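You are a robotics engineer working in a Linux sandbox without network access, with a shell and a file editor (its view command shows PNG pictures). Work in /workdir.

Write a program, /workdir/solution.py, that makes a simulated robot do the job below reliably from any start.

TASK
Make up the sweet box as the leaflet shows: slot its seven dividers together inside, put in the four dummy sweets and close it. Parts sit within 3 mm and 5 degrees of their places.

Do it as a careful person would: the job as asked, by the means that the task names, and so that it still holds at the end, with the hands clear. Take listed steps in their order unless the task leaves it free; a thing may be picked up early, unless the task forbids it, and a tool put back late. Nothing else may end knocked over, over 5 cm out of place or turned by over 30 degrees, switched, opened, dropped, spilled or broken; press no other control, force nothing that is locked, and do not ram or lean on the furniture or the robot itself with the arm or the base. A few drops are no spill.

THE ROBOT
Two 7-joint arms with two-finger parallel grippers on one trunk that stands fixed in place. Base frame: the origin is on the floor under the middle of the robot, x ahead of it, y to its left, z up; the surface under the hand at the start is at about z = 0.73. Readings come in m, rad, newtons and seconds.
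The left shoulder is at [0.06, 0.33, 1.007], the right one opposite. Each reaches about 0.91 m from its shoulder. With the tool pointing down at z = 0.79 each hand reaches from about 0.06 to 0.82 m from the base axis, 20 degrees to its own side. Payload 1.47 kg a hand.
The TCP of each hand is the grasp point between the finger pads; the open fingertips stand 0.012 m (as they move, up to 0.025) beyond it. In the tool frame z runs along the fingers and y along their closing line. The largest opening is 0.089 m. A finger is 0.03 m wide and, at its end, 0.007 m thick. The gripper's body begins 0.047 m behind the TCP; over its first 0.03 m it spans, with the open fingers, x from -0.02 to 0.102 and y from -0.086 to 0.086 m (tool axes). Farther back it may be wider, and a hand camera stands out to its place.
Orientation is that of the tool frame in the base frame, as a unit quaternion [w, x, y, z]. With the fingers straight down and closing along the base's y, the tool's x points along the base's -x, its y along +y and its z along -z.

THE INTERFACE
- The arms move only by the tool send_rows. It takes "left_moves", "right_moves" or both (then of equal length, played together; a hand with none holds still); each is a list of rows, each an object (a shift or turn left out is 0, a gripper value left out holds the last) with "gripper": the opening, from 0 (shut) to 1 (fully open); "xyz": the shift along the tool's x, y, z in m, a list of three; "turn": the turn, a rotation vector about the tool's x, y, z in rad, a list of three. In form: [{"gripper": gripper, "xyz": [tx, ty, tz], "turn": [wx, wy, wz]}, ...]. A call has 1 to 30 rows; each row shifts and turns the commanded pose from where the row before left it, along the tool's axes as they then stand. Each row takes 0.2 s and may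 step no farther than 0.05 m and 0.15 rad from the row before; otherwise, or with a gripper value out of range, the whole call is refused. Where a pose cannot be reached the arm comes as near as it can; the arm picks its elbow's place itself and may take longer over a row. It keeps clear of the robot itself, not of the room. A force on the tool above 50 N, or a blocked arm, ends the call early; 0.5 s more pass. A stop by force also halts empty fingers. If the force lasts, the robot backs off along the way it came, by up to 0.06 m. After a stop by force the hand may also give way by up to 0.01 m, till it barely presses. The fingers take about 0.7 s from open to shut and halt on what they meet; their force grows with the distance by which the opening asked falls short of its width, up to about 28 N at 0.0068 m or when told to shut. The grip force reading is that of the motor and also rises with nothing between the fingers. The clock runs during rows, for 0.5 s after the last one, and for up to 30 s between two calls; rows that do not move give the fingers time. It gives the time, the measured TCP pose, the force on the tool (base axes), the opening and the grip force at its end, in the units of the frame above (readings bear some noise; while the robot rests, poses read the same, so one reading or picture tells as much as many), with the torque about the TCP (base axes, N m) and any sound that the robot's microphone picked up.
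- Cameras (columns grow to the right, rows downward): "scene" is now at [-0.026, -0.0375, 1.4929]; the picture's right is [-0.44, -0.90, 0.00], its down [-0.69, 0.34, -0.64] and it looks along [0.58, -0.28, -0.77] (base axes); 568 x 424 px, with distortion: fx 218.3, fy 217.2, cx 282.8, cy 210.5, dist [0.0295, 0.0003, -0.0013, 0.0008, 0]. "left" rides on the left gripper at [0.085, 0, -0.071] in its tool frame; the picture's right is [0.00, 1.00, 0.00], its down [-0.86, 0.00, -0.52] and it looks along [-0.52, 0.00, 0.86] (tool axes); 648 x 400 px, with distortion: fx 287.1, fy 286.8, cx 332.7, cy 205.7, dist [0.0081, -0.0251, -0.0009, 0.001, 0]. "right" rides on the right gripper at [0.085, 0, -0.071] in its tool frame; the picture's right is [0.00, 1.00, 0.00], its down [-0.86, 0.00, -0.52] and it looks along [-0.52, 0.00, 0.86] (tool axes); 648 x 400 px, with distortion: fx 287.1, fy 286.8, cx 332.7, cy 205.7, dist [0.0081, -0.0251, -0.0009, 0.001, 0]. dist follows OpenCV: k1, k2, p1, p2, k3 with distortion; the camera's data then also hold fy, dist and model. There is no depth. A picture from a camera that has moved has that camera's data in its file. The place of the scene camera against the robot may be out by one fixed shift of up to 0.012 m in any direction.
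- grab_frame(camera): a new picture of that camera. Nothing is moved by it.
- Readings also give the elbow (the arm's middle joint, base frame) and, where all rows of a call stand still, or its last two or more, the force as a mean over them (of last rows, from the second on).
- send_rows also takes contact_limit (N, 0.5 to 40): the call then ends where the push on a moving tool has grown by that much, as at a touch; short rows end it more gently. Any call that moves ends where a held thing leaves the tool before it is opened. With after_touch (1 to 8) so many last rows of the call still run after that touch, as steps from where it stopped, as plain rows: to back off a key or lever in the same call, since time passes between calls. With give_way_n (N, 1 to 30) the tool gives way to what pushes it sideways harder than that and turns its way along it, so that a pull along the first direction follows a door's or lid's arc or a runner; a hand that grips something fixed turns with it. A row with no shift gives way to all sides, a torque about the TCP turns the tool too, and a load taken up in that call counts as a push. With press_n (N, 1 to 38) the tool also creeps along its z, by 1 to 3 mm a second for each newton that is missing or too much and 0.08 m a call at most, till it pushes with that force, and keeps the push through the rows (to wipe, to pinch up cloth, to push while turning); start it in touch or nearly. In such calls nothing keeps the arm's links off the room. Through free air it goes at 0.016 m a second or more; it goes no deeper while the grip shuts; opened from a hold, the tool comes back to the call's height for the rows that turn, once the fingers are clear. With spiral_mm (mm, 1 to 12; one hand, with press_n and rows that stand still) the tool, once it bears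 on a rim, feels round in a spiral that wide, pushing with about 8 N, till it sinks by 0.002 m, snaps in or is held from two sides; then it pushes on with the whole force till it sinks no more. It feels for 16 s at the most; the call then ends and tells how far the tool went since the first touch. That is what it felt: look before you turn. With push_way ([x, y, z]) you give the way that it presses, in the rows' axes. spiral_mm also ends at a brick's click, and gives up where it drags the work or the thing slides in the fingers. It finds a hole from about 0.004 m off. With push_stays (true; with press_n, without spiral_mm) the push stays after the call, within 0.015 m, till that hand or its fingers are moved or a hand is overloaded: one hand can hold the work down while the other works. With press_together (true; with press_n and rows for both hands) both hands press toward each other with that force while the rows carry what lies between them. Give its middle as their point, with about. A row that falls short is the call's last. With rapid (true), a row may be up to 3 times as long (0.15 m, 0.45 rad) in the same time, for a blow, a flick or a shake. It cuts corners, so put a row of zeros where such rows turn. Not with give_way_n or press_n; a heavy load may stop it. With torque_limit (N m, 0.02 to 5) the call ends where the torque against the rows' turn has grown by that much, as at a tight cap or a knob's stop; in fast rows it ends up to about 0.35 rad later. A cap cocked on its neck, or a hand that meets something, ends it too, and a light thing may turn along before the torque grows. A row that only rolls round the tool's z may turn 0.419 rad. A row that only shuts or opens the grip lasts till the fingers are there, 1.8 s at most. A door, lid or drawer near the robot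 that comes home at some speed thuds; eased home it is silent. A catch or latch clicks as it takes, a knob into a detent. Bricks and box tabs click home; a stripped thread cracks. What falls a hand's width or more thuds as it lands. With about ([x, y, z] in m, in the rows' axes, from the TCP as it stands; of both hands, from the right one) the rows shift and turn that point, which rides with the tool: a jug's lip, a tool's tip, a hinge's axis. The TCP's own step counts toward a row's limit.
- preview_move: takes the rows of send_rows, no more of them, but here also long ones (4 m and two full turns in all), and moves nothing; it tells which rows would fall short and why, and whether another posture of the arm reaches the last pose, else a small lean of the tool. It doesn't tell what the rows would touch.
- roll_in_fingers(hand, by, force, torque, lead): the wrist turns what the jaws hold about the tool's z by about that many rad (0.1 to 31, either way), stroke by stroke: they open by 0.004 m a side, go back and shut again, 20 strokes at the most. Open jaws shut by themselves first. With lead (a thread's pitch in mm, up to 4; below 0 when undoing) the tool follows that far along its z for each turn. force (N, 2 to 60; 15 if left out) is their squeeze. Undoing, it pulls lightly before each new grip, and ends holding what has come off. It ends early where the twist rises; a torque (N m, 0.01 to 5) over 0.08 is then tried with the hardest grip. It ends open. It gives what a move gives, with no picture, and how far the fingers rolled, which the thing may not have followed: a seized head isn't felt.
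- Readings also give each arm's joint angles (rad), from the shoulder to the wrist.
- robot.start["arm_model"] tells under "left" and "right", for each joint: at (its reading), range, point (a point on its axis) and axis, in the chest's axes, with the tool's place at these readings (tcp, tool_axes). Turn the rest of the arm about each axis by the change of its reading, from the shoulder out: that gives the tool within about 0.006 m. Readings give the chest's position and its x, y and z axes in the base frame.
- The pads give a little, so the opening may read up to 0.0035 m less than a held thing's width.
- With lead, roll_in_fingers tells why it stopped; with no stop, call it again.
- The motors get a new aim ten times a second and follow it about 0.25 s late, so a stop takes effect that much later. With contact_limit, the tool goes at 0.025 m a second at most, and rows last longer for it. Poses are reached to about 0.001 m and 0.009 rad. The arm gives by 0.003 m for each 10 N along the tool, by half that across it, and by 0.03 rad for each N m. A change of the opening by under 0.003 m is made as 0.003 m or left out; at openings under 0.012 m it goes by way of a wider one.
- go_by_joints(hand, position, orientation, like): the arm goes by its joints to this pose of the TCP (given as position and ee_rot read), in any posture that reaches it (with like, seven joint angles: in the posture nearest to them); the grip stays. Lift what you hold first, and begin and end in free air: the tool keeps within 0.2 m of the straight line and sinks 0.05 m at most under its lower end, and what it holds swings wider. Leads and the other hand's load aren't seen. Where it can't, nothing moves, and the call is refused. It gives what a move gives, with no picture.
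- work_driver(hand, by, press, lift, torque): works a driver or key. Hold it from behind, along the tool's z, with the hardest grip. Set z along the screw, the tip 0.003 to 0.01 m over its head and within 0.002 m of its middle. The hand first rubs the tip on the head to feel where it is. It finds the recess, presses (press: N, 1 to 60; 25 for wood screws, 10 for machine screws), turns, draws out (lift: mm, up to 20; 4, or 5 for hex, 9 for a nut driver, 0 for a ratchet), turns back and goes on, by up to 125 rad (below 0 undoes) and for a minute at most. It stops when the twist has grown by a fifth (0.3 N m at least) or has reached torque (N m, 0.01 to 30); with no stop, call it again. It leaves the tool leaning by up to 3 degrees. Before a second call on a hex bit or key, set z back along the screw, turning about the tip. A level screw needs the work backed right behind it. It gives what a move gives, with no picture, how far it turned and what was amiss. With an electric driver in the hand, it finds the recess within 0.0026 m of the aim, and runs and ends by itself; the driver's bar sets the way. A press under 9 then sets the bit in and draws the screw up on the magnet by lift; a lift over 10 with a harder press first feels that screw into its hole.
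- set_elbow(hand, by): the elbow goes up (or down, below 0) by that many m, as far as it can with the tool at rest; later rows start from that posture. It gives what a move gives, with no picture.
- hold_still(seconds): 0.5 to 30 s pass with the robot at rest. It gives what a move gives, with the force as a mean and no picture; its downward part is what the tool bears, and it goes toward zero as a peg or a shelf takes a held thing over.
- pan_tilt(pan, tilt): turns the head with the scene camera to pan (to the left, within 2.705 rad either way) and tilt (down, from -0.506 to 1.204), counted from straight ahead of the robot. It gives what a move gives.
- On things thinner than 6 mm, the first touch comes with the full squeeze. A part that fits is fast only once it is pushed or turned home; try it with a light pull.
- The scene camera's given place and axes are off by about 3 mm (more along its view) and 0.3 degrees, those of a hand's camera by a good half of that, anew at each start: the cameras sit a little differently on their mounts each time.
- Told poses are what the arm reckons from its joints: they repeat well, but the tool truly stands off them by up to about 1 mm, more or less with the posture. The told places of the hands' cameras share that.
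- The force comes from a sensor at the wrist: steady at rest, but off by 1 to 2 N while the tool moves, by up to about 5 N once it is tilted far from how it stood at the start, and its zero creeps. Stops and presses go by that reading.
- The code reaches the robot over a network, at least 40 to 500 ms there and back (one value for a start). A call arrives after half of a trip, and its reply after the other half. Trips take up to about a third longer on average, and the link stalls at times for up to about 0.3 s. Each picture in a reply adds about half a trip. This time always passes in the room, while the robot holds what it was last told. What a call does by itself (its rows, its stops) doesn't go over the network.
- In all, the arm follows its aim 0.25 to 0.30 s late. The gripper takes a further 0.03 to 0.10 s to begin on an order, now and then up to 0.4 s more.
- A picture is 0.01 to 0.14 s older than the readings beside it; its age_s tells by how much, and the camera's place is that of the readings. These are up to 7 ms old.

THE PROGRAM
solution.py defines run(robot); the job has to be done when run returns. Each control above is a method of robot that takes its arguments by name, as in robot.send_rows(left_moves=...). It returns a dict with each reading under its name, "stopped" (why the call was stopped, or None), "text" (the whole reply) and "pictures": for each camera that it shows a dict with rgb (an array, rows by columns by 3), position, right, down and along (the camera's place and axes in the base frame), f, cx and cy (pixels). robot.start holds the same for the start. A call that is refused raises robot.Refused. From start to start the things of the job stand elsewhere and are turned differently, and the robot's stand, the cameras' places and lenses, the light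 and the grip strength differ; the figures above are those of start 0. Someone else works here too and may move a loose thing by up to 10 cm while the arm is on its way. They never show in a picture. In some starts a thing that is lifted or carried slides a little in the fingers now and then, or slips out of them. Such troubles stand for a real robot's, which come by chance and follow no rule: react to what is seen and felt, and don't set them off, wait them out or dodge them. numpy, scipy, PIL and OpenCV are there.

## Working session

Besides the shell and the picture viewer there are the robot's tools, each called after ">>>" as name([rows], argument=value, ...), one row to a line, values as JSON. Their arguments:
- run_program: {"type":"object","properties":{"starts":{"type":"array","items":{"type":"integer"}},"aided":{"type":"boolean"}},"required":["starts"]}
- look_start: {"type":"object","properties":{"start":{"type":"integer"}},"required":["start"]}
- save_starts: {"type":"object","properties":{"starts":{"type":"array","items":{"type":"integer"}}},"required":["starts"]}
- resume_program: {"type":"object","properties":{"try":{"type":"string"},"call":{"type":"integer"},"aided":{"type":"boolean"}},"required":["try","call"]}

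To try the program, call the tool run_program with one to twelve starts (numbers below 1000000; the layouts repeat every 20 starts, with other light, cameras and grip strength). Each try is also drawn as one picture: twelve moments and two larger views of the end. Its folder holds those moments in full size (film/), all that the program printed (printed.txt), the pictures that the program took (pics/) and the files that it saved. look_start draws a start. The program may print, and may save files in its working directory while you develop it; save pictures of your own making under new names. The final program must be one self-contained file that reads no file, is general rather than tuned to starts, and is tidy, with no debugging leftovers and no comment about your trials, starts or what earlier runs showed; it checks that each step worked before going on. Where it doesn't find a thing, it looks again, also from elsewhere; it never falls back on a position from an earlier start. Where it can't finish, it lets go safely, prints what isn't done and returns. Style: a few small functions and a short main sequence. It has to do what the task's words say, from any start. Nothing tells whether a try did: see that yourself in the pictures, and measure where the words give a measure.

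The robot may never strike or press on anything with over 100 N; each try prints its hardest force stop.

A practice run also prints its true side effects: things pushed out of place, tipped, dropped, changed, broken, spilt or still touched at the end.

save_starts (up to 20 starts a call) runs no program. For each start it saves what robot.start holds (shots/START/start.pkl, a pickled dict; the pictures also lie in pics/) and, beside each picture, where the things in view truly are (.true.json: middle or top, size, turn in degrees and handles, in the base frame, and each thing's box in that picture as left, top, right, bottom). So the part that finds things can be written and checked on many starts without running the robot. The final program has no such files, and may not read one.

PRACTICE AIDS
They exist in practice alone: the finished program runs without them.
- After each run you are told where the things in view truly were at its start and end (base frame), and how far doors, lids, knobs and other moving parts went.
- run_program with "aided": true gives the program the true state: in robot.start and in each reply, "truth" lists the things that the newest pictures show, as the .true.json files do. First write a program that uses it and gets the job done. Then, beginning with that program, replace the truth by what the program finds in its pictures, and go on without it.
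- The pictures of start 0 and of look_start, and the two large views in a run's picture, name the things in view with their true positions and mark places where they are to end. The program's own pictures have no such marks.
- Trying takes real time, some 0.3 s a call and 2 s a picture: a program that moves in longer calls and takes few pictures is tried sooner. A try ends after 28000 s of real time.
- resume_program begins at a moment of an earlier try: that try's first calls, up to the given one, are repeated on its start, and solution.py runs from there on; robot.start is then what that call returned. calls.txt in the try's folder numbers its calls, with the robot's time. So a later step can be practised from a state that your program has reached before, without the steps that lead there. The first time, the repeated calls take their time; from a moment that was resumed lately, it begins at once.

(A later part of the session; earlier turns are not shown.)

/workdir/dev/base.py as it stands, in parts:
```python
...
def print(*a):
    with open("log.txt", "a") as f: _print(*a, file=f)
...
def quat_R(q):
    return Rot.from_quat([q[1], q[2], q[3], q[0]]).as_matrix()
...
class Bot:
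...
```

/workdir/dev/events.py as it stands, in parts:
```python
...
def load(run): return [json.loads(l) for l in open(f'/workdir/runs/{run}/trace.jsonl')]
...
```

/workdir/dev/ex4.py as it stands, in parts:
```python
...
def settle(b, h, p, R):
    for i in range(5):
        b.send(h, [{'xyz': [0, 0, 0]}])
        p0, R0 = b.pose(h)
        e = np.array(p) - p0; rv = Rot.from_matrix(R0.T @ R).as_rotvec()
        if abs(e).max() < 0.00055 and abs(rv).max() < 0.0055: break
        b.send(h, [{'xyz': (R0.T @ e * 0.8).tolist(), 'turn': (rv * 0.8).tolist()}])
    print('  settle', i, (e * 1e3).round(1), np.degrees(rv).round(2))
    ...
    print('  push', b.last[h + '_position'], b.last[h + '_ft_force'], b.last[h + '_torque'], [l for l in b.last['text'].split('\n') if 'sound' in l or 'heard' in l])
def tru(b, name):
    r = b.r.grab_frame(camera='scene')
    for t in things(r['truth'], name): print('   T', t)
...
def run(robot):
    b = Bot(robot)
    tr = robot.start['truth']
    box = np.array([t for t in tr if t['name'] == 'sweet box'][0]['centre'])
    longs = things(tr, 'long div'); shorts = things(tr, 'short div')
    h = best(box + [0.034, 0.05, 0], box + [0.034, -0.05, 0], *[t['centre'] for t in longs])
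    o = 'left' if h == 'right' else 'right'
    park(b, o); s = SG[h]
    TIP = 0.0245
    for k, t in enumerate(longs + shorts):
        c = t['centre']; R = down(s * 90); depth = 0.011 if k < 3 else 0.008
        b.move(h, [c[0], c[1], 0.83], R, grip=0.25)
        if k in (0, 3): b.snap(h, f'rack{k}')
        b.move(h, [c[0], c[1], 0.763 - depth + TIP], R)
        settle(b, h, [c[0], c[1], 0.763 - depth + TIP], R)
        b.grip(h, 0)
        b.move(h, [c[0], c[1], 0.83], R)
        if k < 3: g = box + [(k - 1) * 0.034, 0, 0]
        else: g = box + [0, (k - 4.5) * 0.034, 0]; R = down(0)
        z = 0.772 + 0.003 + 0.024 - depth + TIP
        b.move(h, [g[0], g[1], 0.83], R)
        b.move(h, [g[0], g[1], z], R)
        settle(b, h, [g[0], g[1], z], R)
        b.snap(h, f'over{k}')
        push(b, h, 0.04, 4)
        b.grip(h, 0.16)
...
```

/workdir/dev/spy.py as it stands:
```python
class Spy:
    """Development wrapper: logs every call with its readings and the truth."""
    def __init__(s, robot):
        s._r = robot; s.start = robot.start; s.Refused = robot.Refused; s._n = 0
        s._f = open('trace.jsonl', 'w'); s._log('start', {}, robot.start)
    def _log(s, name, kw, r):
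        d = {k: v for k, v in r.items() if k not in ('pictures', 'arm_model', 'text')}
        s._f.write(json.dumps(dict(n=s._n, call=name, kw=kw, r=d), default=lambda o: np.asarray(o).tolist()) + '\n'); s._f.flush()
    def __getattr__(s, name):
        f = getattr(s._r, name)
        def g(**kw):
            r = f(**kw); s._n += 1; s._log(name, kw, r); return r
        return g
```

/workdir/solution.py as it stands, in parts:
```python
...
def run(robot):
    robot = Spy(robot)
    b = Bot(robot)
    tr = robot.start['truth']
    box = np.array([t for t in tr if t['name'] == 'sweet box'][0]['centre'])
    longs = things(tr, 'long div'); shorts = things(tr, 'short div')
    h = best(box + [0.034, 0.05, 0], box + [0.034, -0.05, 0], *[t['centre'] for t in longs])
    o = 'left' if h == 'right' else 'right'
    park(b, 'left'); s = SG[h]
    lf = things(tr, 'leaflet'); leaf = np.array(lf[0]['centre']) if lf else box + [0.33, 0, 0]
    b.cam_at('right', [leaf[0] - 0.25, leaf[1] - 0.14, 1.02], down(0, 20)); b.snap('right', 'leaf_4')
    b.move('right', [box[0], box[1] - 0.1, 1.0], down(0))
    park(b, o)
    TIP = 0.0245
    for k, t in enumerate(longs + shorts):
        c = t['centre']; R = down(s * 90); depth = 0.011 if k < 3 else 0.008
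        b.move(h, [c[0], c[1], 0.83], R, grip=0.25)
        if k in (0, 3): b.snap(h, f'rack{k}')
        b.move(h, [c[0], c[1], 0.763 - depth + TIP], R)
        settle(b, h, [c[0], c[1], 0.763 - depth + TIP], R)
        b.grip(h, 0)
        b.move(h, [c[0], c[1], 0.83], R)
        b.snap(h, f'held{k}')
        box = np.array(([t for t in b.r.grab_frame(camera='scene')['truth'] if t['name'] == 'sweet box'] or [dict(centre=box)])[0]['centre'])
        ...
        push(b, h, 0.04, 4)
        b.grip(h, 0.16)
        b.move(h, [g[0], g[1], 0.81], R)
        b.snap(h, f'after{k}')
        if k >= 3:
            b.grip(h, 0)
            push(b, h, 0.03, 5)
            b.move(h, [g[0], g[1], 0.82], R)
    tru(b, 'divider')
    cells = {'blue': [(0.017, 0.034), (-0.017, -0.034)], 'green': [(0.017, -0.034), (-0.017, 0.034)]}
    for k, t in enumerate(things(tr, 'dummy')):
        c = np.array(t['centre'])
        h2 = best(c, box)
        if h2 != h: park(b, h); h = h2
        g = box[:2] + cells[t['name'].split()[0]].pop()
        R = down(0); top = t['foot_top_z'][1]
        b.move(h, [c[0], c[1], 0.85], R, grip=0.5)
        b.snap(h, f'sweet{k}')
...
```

View /workdir/view/a.png

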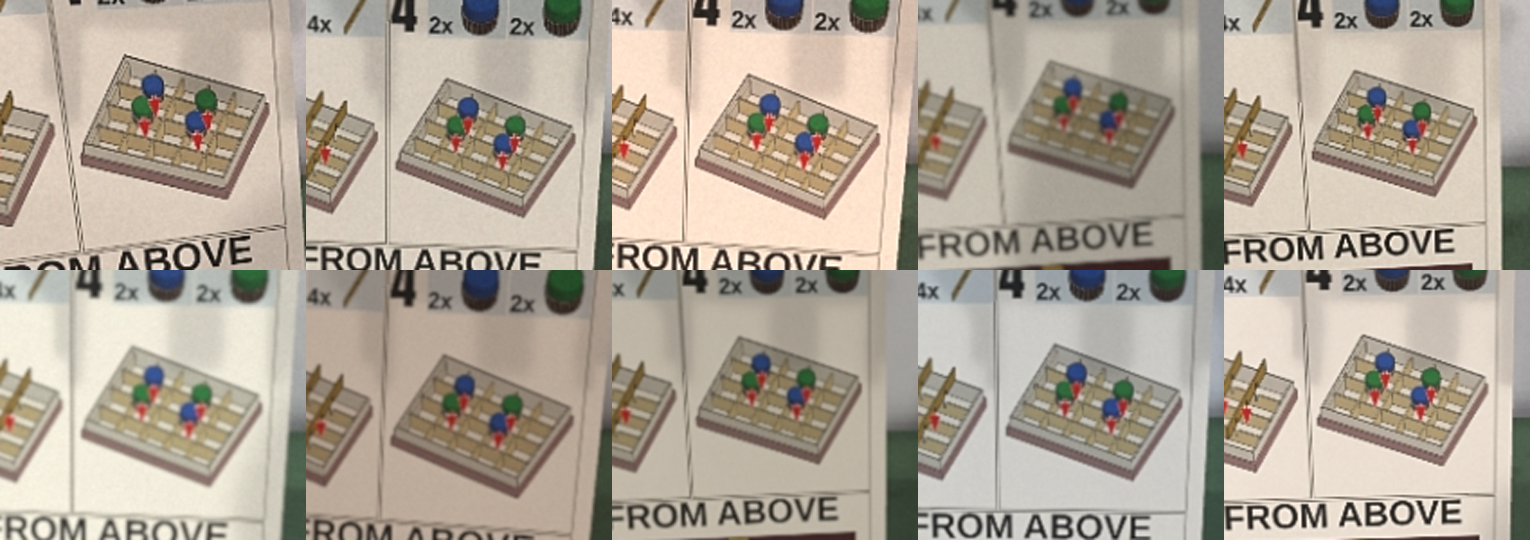

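```bash
cd /workdir/dev
python3 - <<'EOF'
s=open('/workdir/dev/ex4.py').read()
s=s.replace("    b = Bot(robot)\n","    robot = Spy(robot)\n    b = Bot(robot)\n    b.snap = lambda *a: None\n")
s=s.replace("for i in range(5):","for i in range(1):")
s=s.replace("def tru(b, name):","def tru(b, name):\n    return")
s=s.replace("        if k < 3: g =","        box = np.array(([t for t in b.last['truth'] if t['name'] == 'sweet box'] or [dict(centre=box)])[0]['centre'])\n        if k < 3: g =")
open('/workdir/dev/ex6.py','w').write(s)
EOF
cat base.py spy.py ex6.py > ../solution.py
```

```text
(no output)
```

>>> run_program(starts=[21,22,24,25,26,29,31,35,38,41,42,44], aided=true)

```text
start 21: the program ran to its end; ended at 260 s after 159 calls; force stops 0; side effects: none; picture: runs/009_start21/film.png
truly, at the start (base frame, m): long divider middle [0.378, 0.13, 0.751], turned -90.0 degrees; long divider middle [0.486, 0.13, 0.751], turned -90.0 degrees; long divider middle [0.558, 0.13, 0.751], turned -90.0 degrees; short divider middle [0.342, 0.13, 0.751], turned -90.0 degrees; short divider middle [0.414, 0.13, 0.751], turned -90.0 degrees; short divider middle [0.45, 0.13, 0.751], turned -90.0 degrees; short divider middle [0.522, 0.13, 0.751], turned -90.0 degrees; green dummy sweet middle [0.56, -0.286, 0.753], turned 13.0 degrees; blue dummy sweet middle [0.537, -0.046, 0.753], turned 13.0 degrees; green dummy sweet middle [0.555, -0.179, 0.753], turned 78.0 degrees; blue dummy sweet middle [0.588, -0.015, 0.753], turned -34.0 degrees; window lid middle [0.368, -0.359, 0.758], turned -99.0 degrees; sweet box middle [0.415, -0.105, 0.755], turned -90.0 degrees; divider board middle [0.45, -0.105, 0.739], turned -90.0 degrees; sweet box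 leaflet middle [0.73, -0.068, 0.863], turned -93.0 degrees
truly, at the end (base frame, m): long divider middle [0.382, -0.105, 0.754], turned -90.0 degrees; long divider middle [0.416, -0.105, 0.754], turned -90.0 degrees; long divider middle [0.45, -0.105, 0.754], turned -90.0 degrees; short divider middle [0.416, -0.156, 0.754], turned 180.0 degrees; short divider middle [0.416, -0.122, 0.754], turned 180.0 degrees; short divider middle [0.416, -0.088, 0.754], turned 180.0 degrees; short divider middle [0.416, -0.054, 0.754], turned 180.0 degrees; green dummy sweet middle [0.398, -0.071, 0.756], turned 10.0 degrees; blue dummy sweet middle [0.397, -0.139, 0.756], turned 10.0 degrees; green dummy sweet middle [0.432, -0.139, 0.756], turned 80.0 degrees; blue dummy sweet middle [0.432, -0.071, 0.756], turned -33.0 degrees; window lid middle [0.416, -0.105, 0.773], turned -91.0 degrees; sweet box middle [0.416, -0.105, 0.755], turned -90.0 degrees

start 22: the program ran to its end; ended at 238 s after 155 calls; force stops 0; side effects: none; picture: runs/009_start22/film.png
truly, at the start (base frame, m): long divider middle [0.328, 0.08, 0.751], turned -90.0 degrees; long divider middle [0.436, 0.08, 0.751], turned -90.0 degrees; long divider middle [0.508, 0.08, 0.751], turned -90.0 degrees; short divider middle [0.292, 0.08, 0.751], turned -90.0 degrees; short divider middle [0.364, 0.08, 0.751], turned -90.0 degrees; short divider middle [0.4, 0.08, 0.751], turned -90.0 degrees; short divider middle [0.472, 0.08, 0.751], turned -90.0 degrees; green dummy sweet middle [0.535, -0.341, 0.753], turned 69.0 degrees; blue dummy sweet middle [0.506, -0.276, 0.753], turned 46.0 degrees; green dummy sweet middle [0.5, -0.185, 0.753], turned 90.0 degrees; blue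 dummy sweet middle [0.512, -0.11, 0.753], turned 124.0 degrees; window lid middle [0.373, -0.43, 0.758], turned -177.0 degrees; sweet box middle [0.365, -0.155, 0.755], turned -90.0 degrees; divider board middle [0.4, -0.155, 0.739], turned -90.0 degrees; sweet box leaflet middle [0.692, -0.156, 0.863], turned -97.0 degrees
truly, at the end (base frame, m): long divider middle [0.334, -0.155, 0.754], turned -90.0 degrees; long divider middle [0.368, -0.155, 0.754], turned -90.0 degrees; long divider middle [0.402, -0.155, 0.754], turned -90.0 degrees; short divider middle [0.368, -0.206, 0.754], turned 0.0 degrees; short divider middle [0.368, -0.172, 0.754], turned 0.0 degrees; short divider middle [0.368, -0.138, 0.754], turned 0.0 degrees; short divider middle [0.368, -0.104, 0.754], turned 0.0 degrees; green dummy sweet middle [0.349, -0.12, 0.756], turned 68.0 degrees; blue dummy sweet middle [0.35, -0.188, 0.756], turned 45.0 degrees; green dummy sweet middle [0.385, -0.189, 0.756], turned 90.0 degrees; blue dummy sweet middle [0.385, -0.121, 0.756], turned 123.0 degrees; window lid middle [0.368, -0.155, 0.773], turned -90.0 degrees; sweet box middle [0.368, -0.155, 0.755], turned -90.0 degrees; divider board middle [0.4, -0.155, 0.739], turned -90.0 degrees

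start 24: the program ran to its end; ended at 268 s after 156 calls; force stops 0; side effects: none; picture: runs/009_start24/film.png
truly, at the start (base frame, m): long divider middle [0.328, 0.18, 0.751], turned -90.0 degrees; long divider middle [0.436, 0.18, 0.751], turned -90.0 degrees; long divider middle [0.508, 0.18, 0.751], turned -90.0 degrees; short divider middle [0.292, 0.18, 0.751], turned -90.0 degrees; short divider middle [0.364, 0.18, 0.751], turned -90.0 degrees; short divider middle [0.4, 0.18, 0.751], turned -90.0 degrees; short divider middle [0.472, 0.18, 0.751], turned -90.0 degrees; green dummy sweet middle [0.538, 0.003, 0.753], turned -80.0 degrees; blue dummy sweet middle [0.488, -0.233, 0.753], turned -45.0 degrees; green dummy sweet middle [0.501, -0.05, 0.753], turned -108.0 degrees; blue dummy sweet middle [0.509, -0.129, 0.753], turned -79.0 degrees; window lid middle [0.329, -0.265, 0.758], turned 178.0 degrees; sweet box middle [0.365, -0.055, 0.755], turned -90.0 degrees; divider board middle [0.4, -0.055, 0.739], turned -90.0 degrees; sweet box leaflet middle [0.69, -0.174, 0.863], turned -85.0 degrees
truly, at the end (base frame, m): long divider middle [0.331, -0.055, 0.754], turned -90.0 degrees; long divider middle [0.366, -0.055, 0.754], turned -90.0 degrees; long divider middle [0.399, -0.055, 0.754], turned -90.0 degrees; short divider middle [0.365, -0.105, 0.754], turned 180.0 degrees; short divider middle [0.365, -0.071, 0.754], turned 180.0 degrees; short divider middle [0.365, -0.037, 0.754], turned 180.0 degrees; short divider middle [0.365, -0.003, 0.754], turned 180.0 degrees; green dummy sweet middle [0.348, -0.02, 0.756], turned -81.0 degrees; blue dummy sweet middle [0.349, -0.087, 0.756], turned -45.0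 degrees; green dummy sweet middle [0.382, -0.088, 0.756], turned -109.0 degrees; blue dummy sweet middle [0.383, -0.018, 0.756], turned -80.0 degrees; window lid middle [0.365, -0.054, 0.773], turned 90.0 degrees

start 25: the program ran to its end; ended at 231 s after 156 calls; force stops 0; side effects: none; picture: runs/009_start25/film.png
truly, at the start (base frame, m): long divider middle [0.328, 0.08, 0.751], turned -90.0 degrees; long divider middle [0.436, 0.08, 0.751], turned -90.0 degrees; long divider middle [0.508, 0.08, 0.751], turned -90.0 degrees; short divider middle [0.292, 0.08, 0.751], turned -90.0 degrees; short divider middle [0.364, 0.08, 0.751], turned -90.0 degrees; short divider middle [0.4, 0.08, 0.751], turned -90.0 degrees; short divider middle [0.472, 0.08, 0.751], turned -90.0 degrees; green dummy sweet middle [0.5, -0.065, 0.753], turned 90.0 degrees; blue dummy sweet middle [0.488, -0.229, 0.753], turned -180.0 degrees; green dummy sweet middle [0.534, -0.169, 0.753], turned 13.0 degrees; blue dummy sweet middle [0.5, -0.125, 0.753], turned 90.0 degrees; window lid middle [0.385, -0.388, 0.758], turned -105.0 degrees; sweet box middle [0.365, -0.155, 0.755], turned -90.0 degrees; divider board middle [0.4, -0.155, 0.739], turned -90.0 degrees; sweet box leaflet middle [0.7, -0.09, 0.863], turned -86.0 degrees
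truly, at the end (base frame, m): long divider middle [0.326, -0.156, 0.754], turned -90.0 degrees; long divider middle [0.36, -0.156, 0.754], turned -90.0 degrees; long divider middle [0.394, -0.156, 0.754], turned -90.0 degrees; short divider middle [0.361, -0.207, 0.754], turned 0.0 degrees; short divider middle [0.361, -0.173, 0.754], turned 0.0 degrees; short divider middle [0.36, -0.139, 0.754], turned 0.0 degrees; short divider middle [0.36, -0.105, 0.754], turned 0.0 degrees; green dummy sweet middle [0.344, -0.121, 0.756], turned 90.0 degrees; blue dummy sweet middle [0.344, -0.189, 0.756], turned -180.0 degrees; green dummy sweet middle [0.377, -0.188, 0.756], turned 10.0 degrees; blue dummy sweet middle [0.378, -0.12, 0.756], turned 90.0 degrees; window lid middle [0.361, -0.156, 0.773], turned -89.0 degrees; sweet box middle [0.361, -0.155, 0.755], turned -90.0 degrees; divider board middle [0.4, -0.155, 0.739], turned -90.0 degrees

start 26: the program ran to its end; ended at 257 s after 157 calls; force stops 0; side effects: none; picture: runs/009_start26/film.png
truly, at the start (base frame, m): long divider middle [0.428, 0.13, 0.751], turned -90.0 degrees; long divider middle [0.536, 0.13, 0.751], turned -90.0 degrees; long divider middle [0.608, 0.13, 0.751], turned -90.0 degrees; short divider middle [0.392, 0.13, 0.751], turned -90.0 degrees; short divider middle [0.464, 0.13, 0.751], turned -90.0 degrees; short divider middle [0.5, 0.13, 0.751], turned -90.0 degrees; short divider middle [0.572, 0.13, 0.751], turned -90.0 degrees; green dummy sweet middle [0.6, -0.015, 0.753], turned 90.0 degrees; blue dummy sweet middle [0.625, -0.251, 0.753], turned -118.0 degrees; green dummy sweet middle [0.6, -0.135, 0.753], turned 90.0 degrees; blue dummy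 sweet middle [0.631, -0.092, 0.753], turned 164.0 degrees; window lid middle [0.43, -0.361, 0.758], turned 21.0 degrees; sweet box middle [0.465, -0.105, 0.755], turned -90.0 degrees; divider board middle [0.5, -0.105, 0.739], turned -90.0 degrees; sweet box leaflet middle [0.762, -0.037, 0.863], turned -91.0 degrees
truly, at the end (base frame, m): long divider middle [0.43, -0.104, 0.754], turned -90.0 degrees; long divider middle [0.464, -0.104, 0.754], turned -90.0 degrees; long divider middle [0.498, -0.104, 0.754], turned -90.0 degrees; short divider middle [0.464, -0.155, 0.754], turned 180.0 degrees; short divider middle [0.464, -0.121, 0.754], turned 180.0 degrees; short divider middle [0.464, -0.087, 0.754], turned 180.0 degrees; short divider middle [0.464, -0.053, 0.754], turned 180.0 degrees; green dummy sweet middle [0.59, -0.083, 0.753], turned 77.0 degrees; blue dummy sweet middle [0.445, -0.137, 0.756], turned -117.0 degrees; green dummy sweet middle [0.479, -0.137, 0.756], turned 90.0 degrees; blue dummy sweet middle [0.481, -0.068, 0.756], turned 165.0 degrees; window lid middle [0.463, -0.103, 0.773], turned 90.0 degrees; sweet box middle [0.464, -0.104, 0.755], turned -90.0 degrees

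start 29: the program ran to its end; ended at 244 s after 155 calls; force stops 0; side effects: none; picture: runs/009_start29/film.png
truly, at the start (base frame, m): long divider middle [0.478, 0.18, 0.751], turned -90.0 degrees; long divider middle [0.586, 0.18, 0.751], turned -90.0 degrees; long divider middle [0.658, 0.18, 0.751], turned -90.0 degrees; short divider middle [0.442, 0.18, 0.751], turned -90.0 degrees; short divider middle [0.514, 0.18, 0.751], turned -90.0 degrees; short divider middle [0.55, 0.18, 0.751], turned -90.0 degrees; short divider middle [0.622, 0.18, 0.751], turned -90.0 degrees; green dummy sweet middle [0.65, 0.035, 0.753], turned 90.0 degrees; blue dummy sweet middle [0.637, -0.21, 0.753], turned -37.0 degrees; green dummy sweet middle [0.634, -0.151, 0.753], turned -134.0 degrees; blue dummy sweet middle [0.65, -0.025, 0.753], turned 90.0 degrees; window lid middle [0.484, -0.308, 0.758], turned 143.0 degrees; sweet box middle [0.515, -0.055, 0.755], turned -90.0 degrees; divider board middle [0.55, -0.055, 0.739], turned -90.0 degrees
truly, at the end (base frame, m): long divider middle [0.485, -0.056, 0.754], turned -90.0 degrees; long divider middle [0.519, -0.055, 0.754], turned -90.0 degrees; long divider middle [0.553, -0.055, 0.754], turned -90.0 degrees; short divider middle [0.519, -0.106, 0.754], turned -180.0 degrees; short divider middle [0.519, -0.072, 0.754], turned -180.0 degrees; short divider middle [0.519, -0.038, 0.754], turned -180.0 degrees; short divider middle [0.611, 0.181, 0.749], turned -90.0 degrees; green dummy sweet middle [0.501, -0.022, 0.756], turned 90.0 degrees; blue dummy sweet middle [0.503, -0.089, 0.756], turned -36.0 degrees; green dummy sweet middle [0.536, -0.089, 0.756], turned -135.0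 degrees; blue dummy sweet middle [0.536, -0.02, 0.756], turned 90.0 degrees; window lid middle [0.518, -0.054, 0.773], turned 90.0 degrees

start 31: the program ran to its end; ended at 248 s after 156 calls; force stops 0; side effects: none; picture: runs/009_start31/film.png
truly, at the start (base frame, m): long divider middle [0.378, 0.18, 0.751], turned -90.0 degrees; long divider middle [0.486, 0.18, 0.751], turned -90.0 degrees; long divider middle [0.558, 0.18, 0.751], turned -90.0 degrees; short divider middle [0.342, 0.18, 0.751], turned -90.0 degrees; short divider middle [0.414, 0.18, 0.751], turned -90.0 degrees; short divider middle [0.45, 0.18, 0.751], turned -90.0 degrees; short divider middle [0.522, 0.18, 0.751], turned -90.0 degrees; green dummy sweet middle [0.588, -0.173, 0.753], turned -24.0 degrees; blue dummy sweet middle [0.55, -0.098, 0.753], turned 62.0 degrees; green dummy sweet middle [0.536, -0.233, 0.753], turned -136.0 degrees; blue dummy sweet middle [0.533, -0.014, 0.753], turned 71.0 degrees; window lid middle [0.419, -0.38, 0.758], turned 149.0 degrees; sweet box middle [0.415, -0.055, 0.755], turned -90.0 degrees; divider board middle [0.45, -0.055, 0.739], turned -90.0 degrees; sweet box leaflet middle [0.76, -0.098, 0.863], turned -95.0 degrees
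truly, at the end (base frame, m): long divider middle [0.381, -0.055, 0.754], turned -90.0 degrees; long divider middle [0.415, -0.055, 0.754], turned -90.0 degrees; long divider middle [0.449, -0.055, 0.754], turned -90.0 degrees; short divider middle [0.415, -0.105, 0.754], turned 180.0 degrees; short divider middle [0.415, -0.072, 0.754], turned 180.0 degrees; short divider middle [0.415, -0.037, 0.754], turned 180.0 degrees; short divider middle [0.416, -0.003, 0.754], turned 180.0 degrees; green dummy sweet middle [0.399, -0.021, 0.756], turned -26.0 degrees; blue dummy sweet middle [0.398, -0.088, 0.756], turned 62.0 degrees; green dummy sweet middle [0.434, -0.088, 0.756], turned -135.0 degrees; blue dummy sweet middle [0.433, -0.02, 0.756], turned 71.0 degrees; window lid middle [0.416, -0.054, 0.773], turned 90.0 degrees

start 35: the program ran to its end; ended at 283 s after 159 calls; force stops 0; side effects: none; picture: runs/009_start35/film.png
truly, at the start (base frame, m): long divider middle [0.428, 0.23, 0.751], turned -90.0 degrees; long divider middle [0.536, 0.23, 0.751], turned -90.0 degrees; long divider middle [0.608, 0.23, 0.751], turned -90.0 degrees; short divider middle [0.392, 0.23, 0.751], turned -90.0 degrees; short divider middle [0.464, 0.23, 0.751], turned -90.0 degrees; short divider middle [0.5, 0.23, 0.751], turned -90.0 degrees; short divider middle [0.572, 0.23, 0.751], turned -90.0 degrees; green dummy sweet middle [0.597, 0.048, 0.753], turned -152.0 degrees; blue dummy sweet middle [0.636, -0.106, 0.753], turned -149.0 degrees; green dummy sweet middle [0.631, -0.193, 0.753], turned 58.0 degrees; blue dummy sweet middle [0.636, -0.002, 0.753], turned -30.0 degrees; window lid middle [0.416, -0.223, 0.758], turned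 -177.0 degrees; sweet box middle [0.465, -0.005, 0.755], turned -90.0 degrees; divider board middle [0.5, -0.005, 0.739], turned -90.0 degrees; sweet box leaflet middle [0.803, -0.038, 0.863], turned -85.0 degrees
truly, at the end (base frame, m): long divider middle [0.432, -0.005, 0.754], turned -90.0 degrees; long divider middle [0.466, -0.005, 0.754], turned -90.0 degrees; long divider middle [0.5, -0.005, 0.754], turned -90.0 degrees; short divider middle [0.466, -0.056, 0.754], turned 180.0 degrees; short divider middle [0.466, -0.022, 0.754], turned 180.0 degrees; short divider middle [0.466, 0.012, 0.754], turned 180.0 degrees; short divider middle [0.466, 0.046, 0.754], turned 180.0 degrees; green dummy sweet middle [0.449, 0.027, 0.756], turned -153.0 degrees; blue dummy sweet middle [0.449, -0.039, 0.756], turned -152.0 degrees; green dummy sweet middle [0.482, -0.038, 0.756], turned 61.0 degrees; blue dummy sweet middle [0.482, 0.03, 0.756], turned -28.0 degrees; window lid middle [0.465, -0.005, 0.773], turned -90.0 degrees

start 38: the program ran to its end; ended at 266 s after 157 calls; force stops 0; side effects: none; picture: runs/009_start38/film.png
truly, at the start (base frame, m): long divider middle [0.378, 0.03, 0.751], turned -90.0 degrees; long divider middle [0.486, 0.03, 0.751], turned -90.0 degrees; long divider middle [0.558, 0.03, 0.751], turned -90.0 degrees; short divider middle [0.342, 0.03, 0.751], turned -90.0 degrees; short divider middle [0.414, 0.03, 0.751], turned -90.0 degrees; short divider middle [0.45, 0.03, 0.751], turned -90.0 degrees; short divider middle [0.522, 0.03, 0.751], turned -90.0 degrees; green dummy sweet middle [0.574, -0.093, 0.753], turned 125.0 degrees; blue dummy sweet middle [0.552, -0.396, 0.753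], turned -172.0 degrees; green dummy sweet middle [0.577, -0.243, 0.753], turned -121.0 degrees; blue dummy sweet middle [0.567, -0.322, 0.753], turned 129.0 degrees; window lid middle [0.428, -0.497, 0.758], turned 93.0 degrees; sweet box middle [0.415, -0.205, 0.755], turned -90.0 degrees; divider board middle [0.45, -0.205, 0.739], turned -90.0 degrees
truly, at the end (base frame, m): long divider middle [0.384, -0.204, 0.754], turned -90.0 degrees; long divider middle [0.418, -0.204, 0.754], turned -90.0 degrees; long divider middle [0.452, -0.204, 0.754], turned -90.0 degrees; short divider middle [0.418, -0.255, 0.754], turned 0.0 degrees; short divider middle [0.419, -0.221, 0.754], turned 0.0 degrees; short divider middle [0.45, 0.031, 0.751], turned -90.0 degrees; short divider middle [0.419, -0.153, 0.754], turned 0.0 degrees; green dummy sweet middle [0.4, -0.171, 0.756], turned 123.0 degrees; blue dummy sweet middle [0.401, -0.239, 0.756], turned -172.0 degrees; green dummy sweet middle [0.434, -0.239, 0.756], turned -118.0 degrees; blue dummy sweet middle [0.435, -0.171, 0.756], turned 133.0 degrees; window lid middle [0.418, -0.205, 0.773], turned 90.0 degrees; sweet box middle [0.418, -0.205, 0.755], turned -90.0 degrees; divider board middle [0.45, -0.205, 0.739], turned -90.0 degrees

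start 41: the program ran to its end; ended at 286 s after 158 calls; force stops 0; side effects: none; picture: runs/009_start41/film.png
truly, at the start (base frame, m): long divider middle [0.378, 0.13, 0.751], turned -90.0 degrees; long divider middle [0.486, 0.13, 0.751], turned -90.0 degrees; long divider middle [0.558, 0.13, 0.751], turned -90.0 degrees; short divider middle [0.342, 0.13, 0.751], turned -90.0 degrees; short divider middle [0.414, 0.13, 0.751], turned -90.0 degrees; short divider middle [0.45, 0.13, 0.751], turned -90.0 degrees; short divider middle [0.522, 0.13, 0.751], turned -90.0 degrees; green dummy sweet middle [0.56, -0.286, 0.753], turned 13.0 degrees; blue dummy sweet middle [0.537, -0.046, 0.753], turned 13.0 degrees; green dummy sweet middle [0.555, -0.179, 0.753], turned 78.0 degrees; blue dummy sweet middle [0.588, -0.015, 0.753], turned -34.0 degrees; window lid middle [0.368, -0.359, 0.758], turned -99.0 degrees; sweet box middle [0.415, -0.105, 0.755], turned -90.0 degrees; divider board middle [0.45, -0.105, 0.739], turned -90.0 degrees; sweet box leaflet middle [0.73, -0.068, 0.863], turned -93.0 degrees
truly, at the end (base frame, m): long divider middle [0.381, -0.103, 0.754], turned -90.0 degrees; long divider middle [0.415, -0.103, 0.754], turned -90.0 degrees; long divider middle [0.449, -0.103, 0.754], turned -90.0 degrees; short divider middle [0.415, -0.154, 0.754], turned -180.0 degrees; short divider middle [0.415, -0.12, 0.754], turned -180.0 degrees; short divider middle [0.415, -0.086, 0.754], turned -180.0 degrees; short divider middle [0.415, -0.052, 0.754], turned -180.0 degrees; green dummy sweet middle [0.398, -0.068, 0.756], turned 10.0 degrees; blue dummy sweet middle [0.399, -0.137, 0.756], turned 10.0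 degrees; green dummy sweet middle [0.431, -0.136, 0.756], turned 80.0 degrees; blue dummy sweet middle [0.431, -0.069, 0.756], turned -33.0 degrees; window lid middle [0.415, -0.102, 0.773], turned -90.0 degrees; sweet box middle [0.415, -0.103, 0.755], turned -90.0 degrees

start 42: the program ran to its end; ended at 239 s after 155 calls; force stops 0; side effects: none; picture: runs/009_start42/film.png
truly, at the start (base frame, m): long divider middle [0.328, 0.08, 0.751], turned -90.0 degrees; long divider middle [0.436, 0.08, 0.751], turned -90.0 degrees; long divider middle [0.508, 0.08, 0.751], turned -90.0 degrees; short divider middle [0.292, 0.08, 0.751], turned -90.0 degrees; short divider middle [0.364, 0.08, 0.751], turned -90.0 degrees; short divider middle [0.4, 0.08, 0.751], turned -90.0 degrees; short divider middle [0.472, 0.08, 0.751], turned -90.0 degrees; green dummy sweet middle [0.535, -0.341, 0.753], turned 69.0 degrees; blue dummy sweet middle [0.506, -0.276, 0.753], turned 46.0 degrees; green dummy sweet middle [0.5, -0.185, 0.753], turned 90.0 degrees; blue dummy sweet middle [0.512, -0.11, 0.753], turned 124.0 degrees; window lid middle [0.373, -0.43, 0.758], turned -177.0 degrees; sweet box leaflet middle [0.692, -0.156, 0.863], turned -97.0 degrees; divider board middle [0.4, -0.155, 0.739], turned -90.0 degrees; sweet box middle [0.365, -0.155, 0.755], turned -90.0 degrees
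truly, at the end (base frame, m): long divider middle [0.331, -0.155, 0.754], turned -90.0 degrees; long divider middle [0.365, -0.155, 0.754], turned -90.0 degrees; long divider middle [0.399, -0.155, 0.754], turned -90.0 degrees; short divider middle [0.365, -0.206, 0.754], turned 0.0 degrees; short divider middle [0.365, -0.172, 0.754], turned 0.0 degrees; short divider middle [0.377, 0.012, 0.748], turned -64.0 degrees; short divider middle [0.366, -0.104, 0.754], turned 0.0 degrees; green dummy sweet middle [0.349, -0.122, 0.756], turned 67.0 degrees; blue dummy sweet middle [0.349, -0.189, 0.756], turned 45.0 degrees; green dummy sweet middle [0.381, -0.19, 0.756], turned 89.0 degrees; blue dummy sweet middle [0.381, -0.121, 0.756], turned 122.0 degrees; window lid middle [0.365, -0.155, 0.773], turned -90.0 degrees; sweet box middle [0.365, -0.156, 0.755], turned -90.0 degrees; divider board middle [0.4, -0.155, 0.739], turned -90.0 degrees

start 44: the program crashed; ended at 7 s after 6 calls; force stops 0; side effects: none; picture: runs/009_start44/film.png
truly, at the start (base frame, m): long divider middle [0.328, 0.18, 0.751], turned -90.0 degrees; long divider middle [0.436, 0.18, 0.751], turned -90.0 degrees; long divider middle [0.508, 0.18, 0.751], turned -90.0 degrees; short divider middle [0.292, 0.18, 0.751], turned -90.0 degrees; short divider middle [0.364, 0.18, 0.751], turned -90.0 degrees; short divider middle [0.4, 0.18, 0.751], turned -90.0 degrees; short divider middle [0.472, 0.18, 0.751], turned -90.0 degrees; green dummy sweet middle [0.538, 0.003, 0.753], turned -80.0 degrees; blue dummy sweet middle [0.488, -0.233, 0.753], turned -45.0 degrees; green dummy sweet middle [0.501, -0.05, 0.753], turned -108.0 degrees; blue dummy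 sweet middle [0.509, -0.129, 0.753], turned -79.0 degrees; window lid middle [0.329, -0.265, 0.758], turned 178.0 degrees; sweet box leaflet middle [0.69, -0.174, 0.863], turned -85.0 degrees; divider board middle [0.4, -0.055, 0.739], turned -90.0 degrees; sweet box middle [0.365, -0.055, 0.755], turned -90.0 degrees
truly, at the end (base frame, m): long divider middle [0.328, 0.18, 0.751], turned -90.0 degrees; long divider middle [0.436, 0.18, 0.751], turned -90.0 degrees; long divider middle [0.508, 0.18, 0.751], turned -90.0 degrees; short divider middle [0.292, 0.18, 0.751], turned -90.0 degrees; short divider middle [0.364, 0.18, 0.751], turned -90.0 degrees; short divider middle [0.4, 0.18, 0.751], turned -90.0 degrees; short divider middle [0.472, 0.18, 0.751], turned -90.0 degrees; green dummy sweet middle [0.538, 0.003, 0.753], turned -80.0 degrees; blue dummy sweet middle [0.488, -0.233, 0.753], turned -45.0 degrees; green dummy sweet middle [0.501, -0.05, 0.753], turned -108.0 degrees; blue dummy sweet middle [0.509, -0.129, 0.753], turned -79.0 degrees; window lid middle [0.329, -0.265, 0.758], turned 178.0 degrees; divider board middle [0.4, -0.055, 0.739], turned -90.0 degrees; sweet box middle [0.365, -0.055, 0.755], turned -90.0 degrees
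Traceback (most recent call last):
  File "solution.py", line 117, in run
    settle(b, h, [c[0], c[1], 0.763 - depth + TIP], R)
    ~~~~~~^^^^^^^^^^^^^^^^^^^^^^^^^^^^^^^^^^^^^^^^^^^^
  File "solution.py", line 85, in settle
    b.send(h, [{'xyz': (R0.T @ e * 0.8).tolist(), 'turn': (rv * 0.8).tolist()}])
    ~~~~~~^^^^^^^^^^^^^^^^^^^^^^^^^^^^^^^^^^^^^^^^^^^^^^^^^^^^^^^^^^^^^^^^^^^^^^
  File "solution.py", line 35, in send
    s.last = s.r.send_rows(**{h + '_moves': rows[i:i + 30]}, **kw)
             ~~~~~~~~~~~~~^^^^^^^^^^^^^^^^^^^^^^^^^^^^^^^^^^^^^^^^
  File "solution.py", line 75, in g
    r = f(**kw); s._n += 1; s._log(name, kw, r); return r
Refused: row 1 steps farther than a row can; nothing moved
```

```bash
cd /workdir/dev; python3 events.py $(cd ../runs; ls -d 009*) | grep -v 'new .*0\.75[46]\] .* [012] hand dist 0.0[45]' | cut -c1-150 | head -80
```

```text
== 009_start21
== 009_start22
== 009_start24
== 009_start25
   11 slide long divider [-0.6, 0.4, 25.6] -> [-0.3, -1.2, 25.4] 0 -> 1 z 0.8124
   45 slide short divider [-0.9, -0.3, 28.3] -> [1.0, -0.7, 28.0] 1 -> 0 z 0.83
   61 slide short divider [-0.3, 0.1, 28.3] -> [1.4, -0.9, 28.6] 0 -> 0 z 0.8296
   82 new short divider [0.362, -0.138, 0.754] 0.0 3 hand dist 0.056 t 117.4
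   95 slide short divider [0.1, 0.3, 28.2] -> [1.8, -0.5, 27.7] 0 -> 0 z 0.8157
== 009_start26
   77 slide short divider [-0.0, 0.4, 28.2] -> [-0.5, -1.5, 27.3] 1 -> 0 z 0.8293
   93 slide short divider [-0.2, 0.8, 28.1] -> [-1.4, -1.3, 27.8] 1 -> 0 z 0.8298
   97 new short divider [0.464, -0.053, 0.754] 180.0 4 hand dist 0.055 t 152.8
   105 new green dummy sweet [0.59, -0.083, 0.753] 77.0 0 hand dist 0.075 t 168.9
== 009_start29
   3 new sweet box leaflet [0.822, -0.087, 0.863] -87.0 0 hand dist 0.436 t 7.1
   75 slide short divider [-0.2, -0.9, 28.5] -> [-0.2, 0.0, 27.9] 2 -> 0 z 0.8299
   90 STOP stopped in row 2 (left hand): the held thing left the tool; the commanded pose is now the measured one
   90 new short divider [0.61, 0.181, 0.749] -90.0 90 hand dist 0.082 t 139.6
== 009_start31
   92 slide short divider [-0.5, 0.6, 28.7] -> [0.3, 1.1, 30.6] 0 -> 0 z 0.8306
   127 slide green dummy sweet [-1.0, -1.1, 29.8] -> [-0.8, -0.4, 33.5] 1 -> 0 z 0.8305
== 009_start35
   79 slide short divider [-0.1, 0.5, 28.1] -> [-0.5, -1.3, 28.0] 1 -> 0 z 0.816
== 009_start38
   3 new sweet box leaflet [0.752, -0.195, 0.863] -93.0 0 hand dist 0.438 t 7.8
   66 slide short divider [-0.5, 0.1, 28.4] -> [-1.7, 0.5, 28.2] 0 -> 5 z 0.8052
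   77 STOP stopped in row 2 (right hand): the held thing left the tool; the commanded pose is now the measured one
   98 slide short divider [-0.7, -0.0, 27.4] -> [-2.1, 0.9, 26.3] 0 -> 8 z 0.8013
== 009_start41
== 009_start42
   76 STOP stopped in row 7 (right hand): the held thing left the tool; the commanded pose is now the measured one
   76 new short divider [0.377, 0.012, 0.748] -64.0 93 hand dist 0.087 t 114.0
== 009_start44
```

```bash
cd /workdir/dev
python3 - <<'EOF'
from events import *
def show(run,h,a,b,name='short'):
    print(run); L=load(run); st={}
    for e in L:
        r=e['r']; st.update({k:v for k,v in r.items() if k!='truth'})
        if a<=e['n']<=b:
            p=np.array(st[h+'_position']);R=quat_R(st[h+'_ee_rot'])
            c=[t for t in r['truth'] if name in t['name']]
            t=min(c,key=lambda t:np.linalg.norm(np.array(t['centre'])-p))
            print(e['n'],len(e['kw'].get(h+'_moves',[])),st['clock'],p,st[h+'_gripper_width'],st[h+'_grip_force'],(R.T@(np.array(t['centre'])-p)*1e3).round(1),t['yaw'],t['tilt'],t['foot_top_z'],(r.get('stopped') or '')[15:50])
show('009_start29','left',88,91); show('009_start38','right',64,68);show('009_start38','right',75,78); show('009_start42','right',74,77); show('009_start31','left',90,93)
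L=load('009_start44')
for e in L[:7]: print(e['n'],e['r'].get('left_position'),e['r'].get('left_ee_rot'),e['r'].get('left_joint angles'),e['r'].get('stopped'), [ (k,v) for k,v in e['r'].items() if 'allow' in k or 'short' in k])
keys=set()
import glob
for f in glob.glob('/workdir/runs/009*'):
    for e in load(f.split('/')[-1]): keys|=set(e['r'])
print([k for k in keys if not k.startswith(('left_','right_'))])
EOF
```

```text
009_start29
88 1 137.0 [0.6216 0.1796 0.7797] 0.0219 0.0 [-0.3 -0.5 28.7] -90.0 0 [0.739, 0.763] 
89 1 138.2 [0.6215 0.1796 0.7796] 0.0021 24.3 [-0.3 -0.6 28.6] -90.0 1 [0.739, 0.763] 
90 2 139.6 [0.6225 0.1808 0.8302] 0.0 22.5 [-0.7 12.7 81.2] -90.0 90 [0.748, 0.75] 2 (left hand): the held thing left 
91 14 143.1 [ 0.5177 -0.0041  0.8299] 0.0 22.4 [ -0.6 -33.9  75.9] -180.0 1 [0.742, 0.766] 
009_start38
64 1 107.1 [ 0.4159 -0.2215  0.816 ] 0.0021 16.9 [-1.1  0.7 29. ] 0.0 0 [0.775, 0.8] 
65 1 108.2 [ 0.4159 -0.2218  0.815 ] 0.0021 17.8 [-1.   0.7 29. ] 0.0 0 [0.774, 0.799] 
66 14 110.2 [ 0.4162 -0.2216  0.8052] 0.0021 17.5 [-1.7  0.5 28.2] 0.0 5 [0.76, 0.795] 6 (right hand): the force on the to
67 1 111.5 [ 0.416  -0.222   0.8051] 0.0141 0.1 [-1.9 -0.1 51.1] 0.0 0 [0.742, 0.766] 
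68 1 112.6 [ 0.4166 -0.222   0.8106] 0.0141 0.0 [-1.3 -0.1 56.6] 0.0 0 [0.742, 0.766] 
009_start38
75 1 125.0 [0.4501 0.0306 0.7795] 0.022 0.0 [-0.7 -0.2 28.5] -90.0 0 [0.739, 0.763] 
76 1 126.4 [0.4502 0.0304 0.7795] 0.0021 18.0 [-0.5 -0.3 28.5] -90.0 0 [0.739, 0.763] 
77 2 127.8 [0.45   0.0306 0.8305] 0.0 17.3 [ 0.4 -0.2 79.5] -90.0 0 [0.739, 0.763] 2 (right hand): the held thing left
78 14 131.5 [ 0.4164 -0.1886  0.8304] 0.0 16.6 [ -1.6 -33.7  76.3] 0.0 0 [0.742, 0.766] 
009_start42
74 1 111.0 [0.4006 0.0803 0.7796] 0.0021 24.3 [-0.4 -0.6 28.6] -90.0 1 [0.739, 0.763] 
75 2 112.1 [0.4002 0.0788 0.8305] 0.0021 23.5 [ 0.2 -0.2 28.5] -90.0 0 [0.79, 0.814] 
76 14 114.0 [ 0.384  -0.0138  0.8308] 0.0 22.3 [24.3 10.4 82.9] -64.0 93 [0.739, 0.756] 7 (right hand): the held thing left
77 8 116.3 [ 0.3648 -0.1392  0.8149] 0.0 22.9 [ -1.3 -33.8  60.9] 0.0 0 [0.742, 0.766] 
009_start31
90 1 139.3 [0.5216 0.1796 0.7797] 0.0021 24.2 [-0.5  0.6 28.7] -90.0 0 [0.739, 0.763] 
91 2 140.6 [0.5216 0.1798 0.8295] 0.0021 24.3 [-0.   0.6 28.5] -90.0 1 [0.788, 0.814] 
92 14 144.1 [ 0.4152 -0.0031  0.8306] 0.0021 24.5 [ 0.3  1.1 30.6] -180.0 0 [0.787, 0.812] 
93 1 145.0 [ 0.4146 -0.0032  0.8151] 0.0021 24.2 [-0.3  0.3 31.1] -180.0 0 [0.772, 0.796] 
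0 [0.4828, 0.4106, 1.0171] [0.002, 0.002, 1.0, 0.003] [-1.442, -0.403, 1.089, 2.058, 0.365, 1.292, 2.646] None []
1 [0.483, 0.4104, 1.0171] [0.002, 0.002, 1.0, 0.003] [-1.442, -0.403, 1.089, 2.058, 0.365, 1.292, 2.646] None [("right joints allow a turn about the tool's z of", [5.585, -0.349])]
2 [0.4831, 0.4104, 1.017] [0.002, 0.002, 1.0, 0.003] [-1.442, -0.403, 1.089, 2.058, 0.365, 1.292, 2.648] None [("right joints allow a turn about the tool's z of", [6.283, -1.745])]
3 [0.3938, 0.2807, 0.9108] [0.001, -0.429, 0.903, 0.002] [-1.766, -2.023, 0.901, 2.424, 1.377, 2.337, 3.058] None [("left joints allow a turn about the tool's z of", [6.283, 0.0])]
4 [0.3925, 0.2808, 0.9107] [-0.001, -0.429, 0.903, 0.002] [-1.766, -2.019, 0.902, 2.426, 1.374, 2.337, 3.054] None [("left joints allow a turn about the tool's z of", [6.283, 0.0])]
5 [0.3925, 0.2808, 0.9107] [-0.001, -0.429, 0.903, 0.002] [-1.766, -2.019, 0.902, 2.426, 1.374, 2.337, 3.054] None [("left joints allow a turn about the tool's z of", [6.283, 0.0])]
['stopped in row 10 (left hand)', 'stopped in row 2 (left hand)', 'stopped in row 14 (left hand)', 'stopped in row 10 (right hand)', 'stopped in row 12 (right hand)', "right joints allow a turn about the tool's z of", 'stopped in row 5 (left hand)', 'truth', 'stopped in row 12 (left hand)', 'clock', 'left hand out of reach, approached as far as the arm can', 'stopped in row 7 (right hand)', 'stopped in row 6 (right hand)', 'stopped in row 8 (left hand)', 'stopped in row 9 (right hand)', 'stopped in row 13 (right hand)', 'stopped', 'head pan, tilt', 'stopped in row 14 (right hand)', 'stopped in row 13 (left hand)', 'stopped in row 4 (left hand)', 'stopped in row 11 (right hand)', 'stopped in row 9 (left hand)', 'chest axes', 'stopped in row 8 (right hand)', 'stopped in row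 4 (right hand)', 'chest position', "left joints allow a turn about the tool's z of", 'stopped in row 11 (left hand)', 'stopped in row 2 (right hand)']
```

```bash
cd /workdir/dev
python3 - <<'EOF'
s=open('/workdir/dev/ex6.py').read()
s=s.replace("depth = 0.011 if k < 3 else 0.008","depth = 0.011 if k < 3 else 0.014")
s=s.replace("    tru(b, 'divider')\n","    return\n")
open('/workdir/dev/ex7.py','w').write(s)
EOF
cat base.py spy.py ex7.py > ../solution.py
```

```text
(no output)
```

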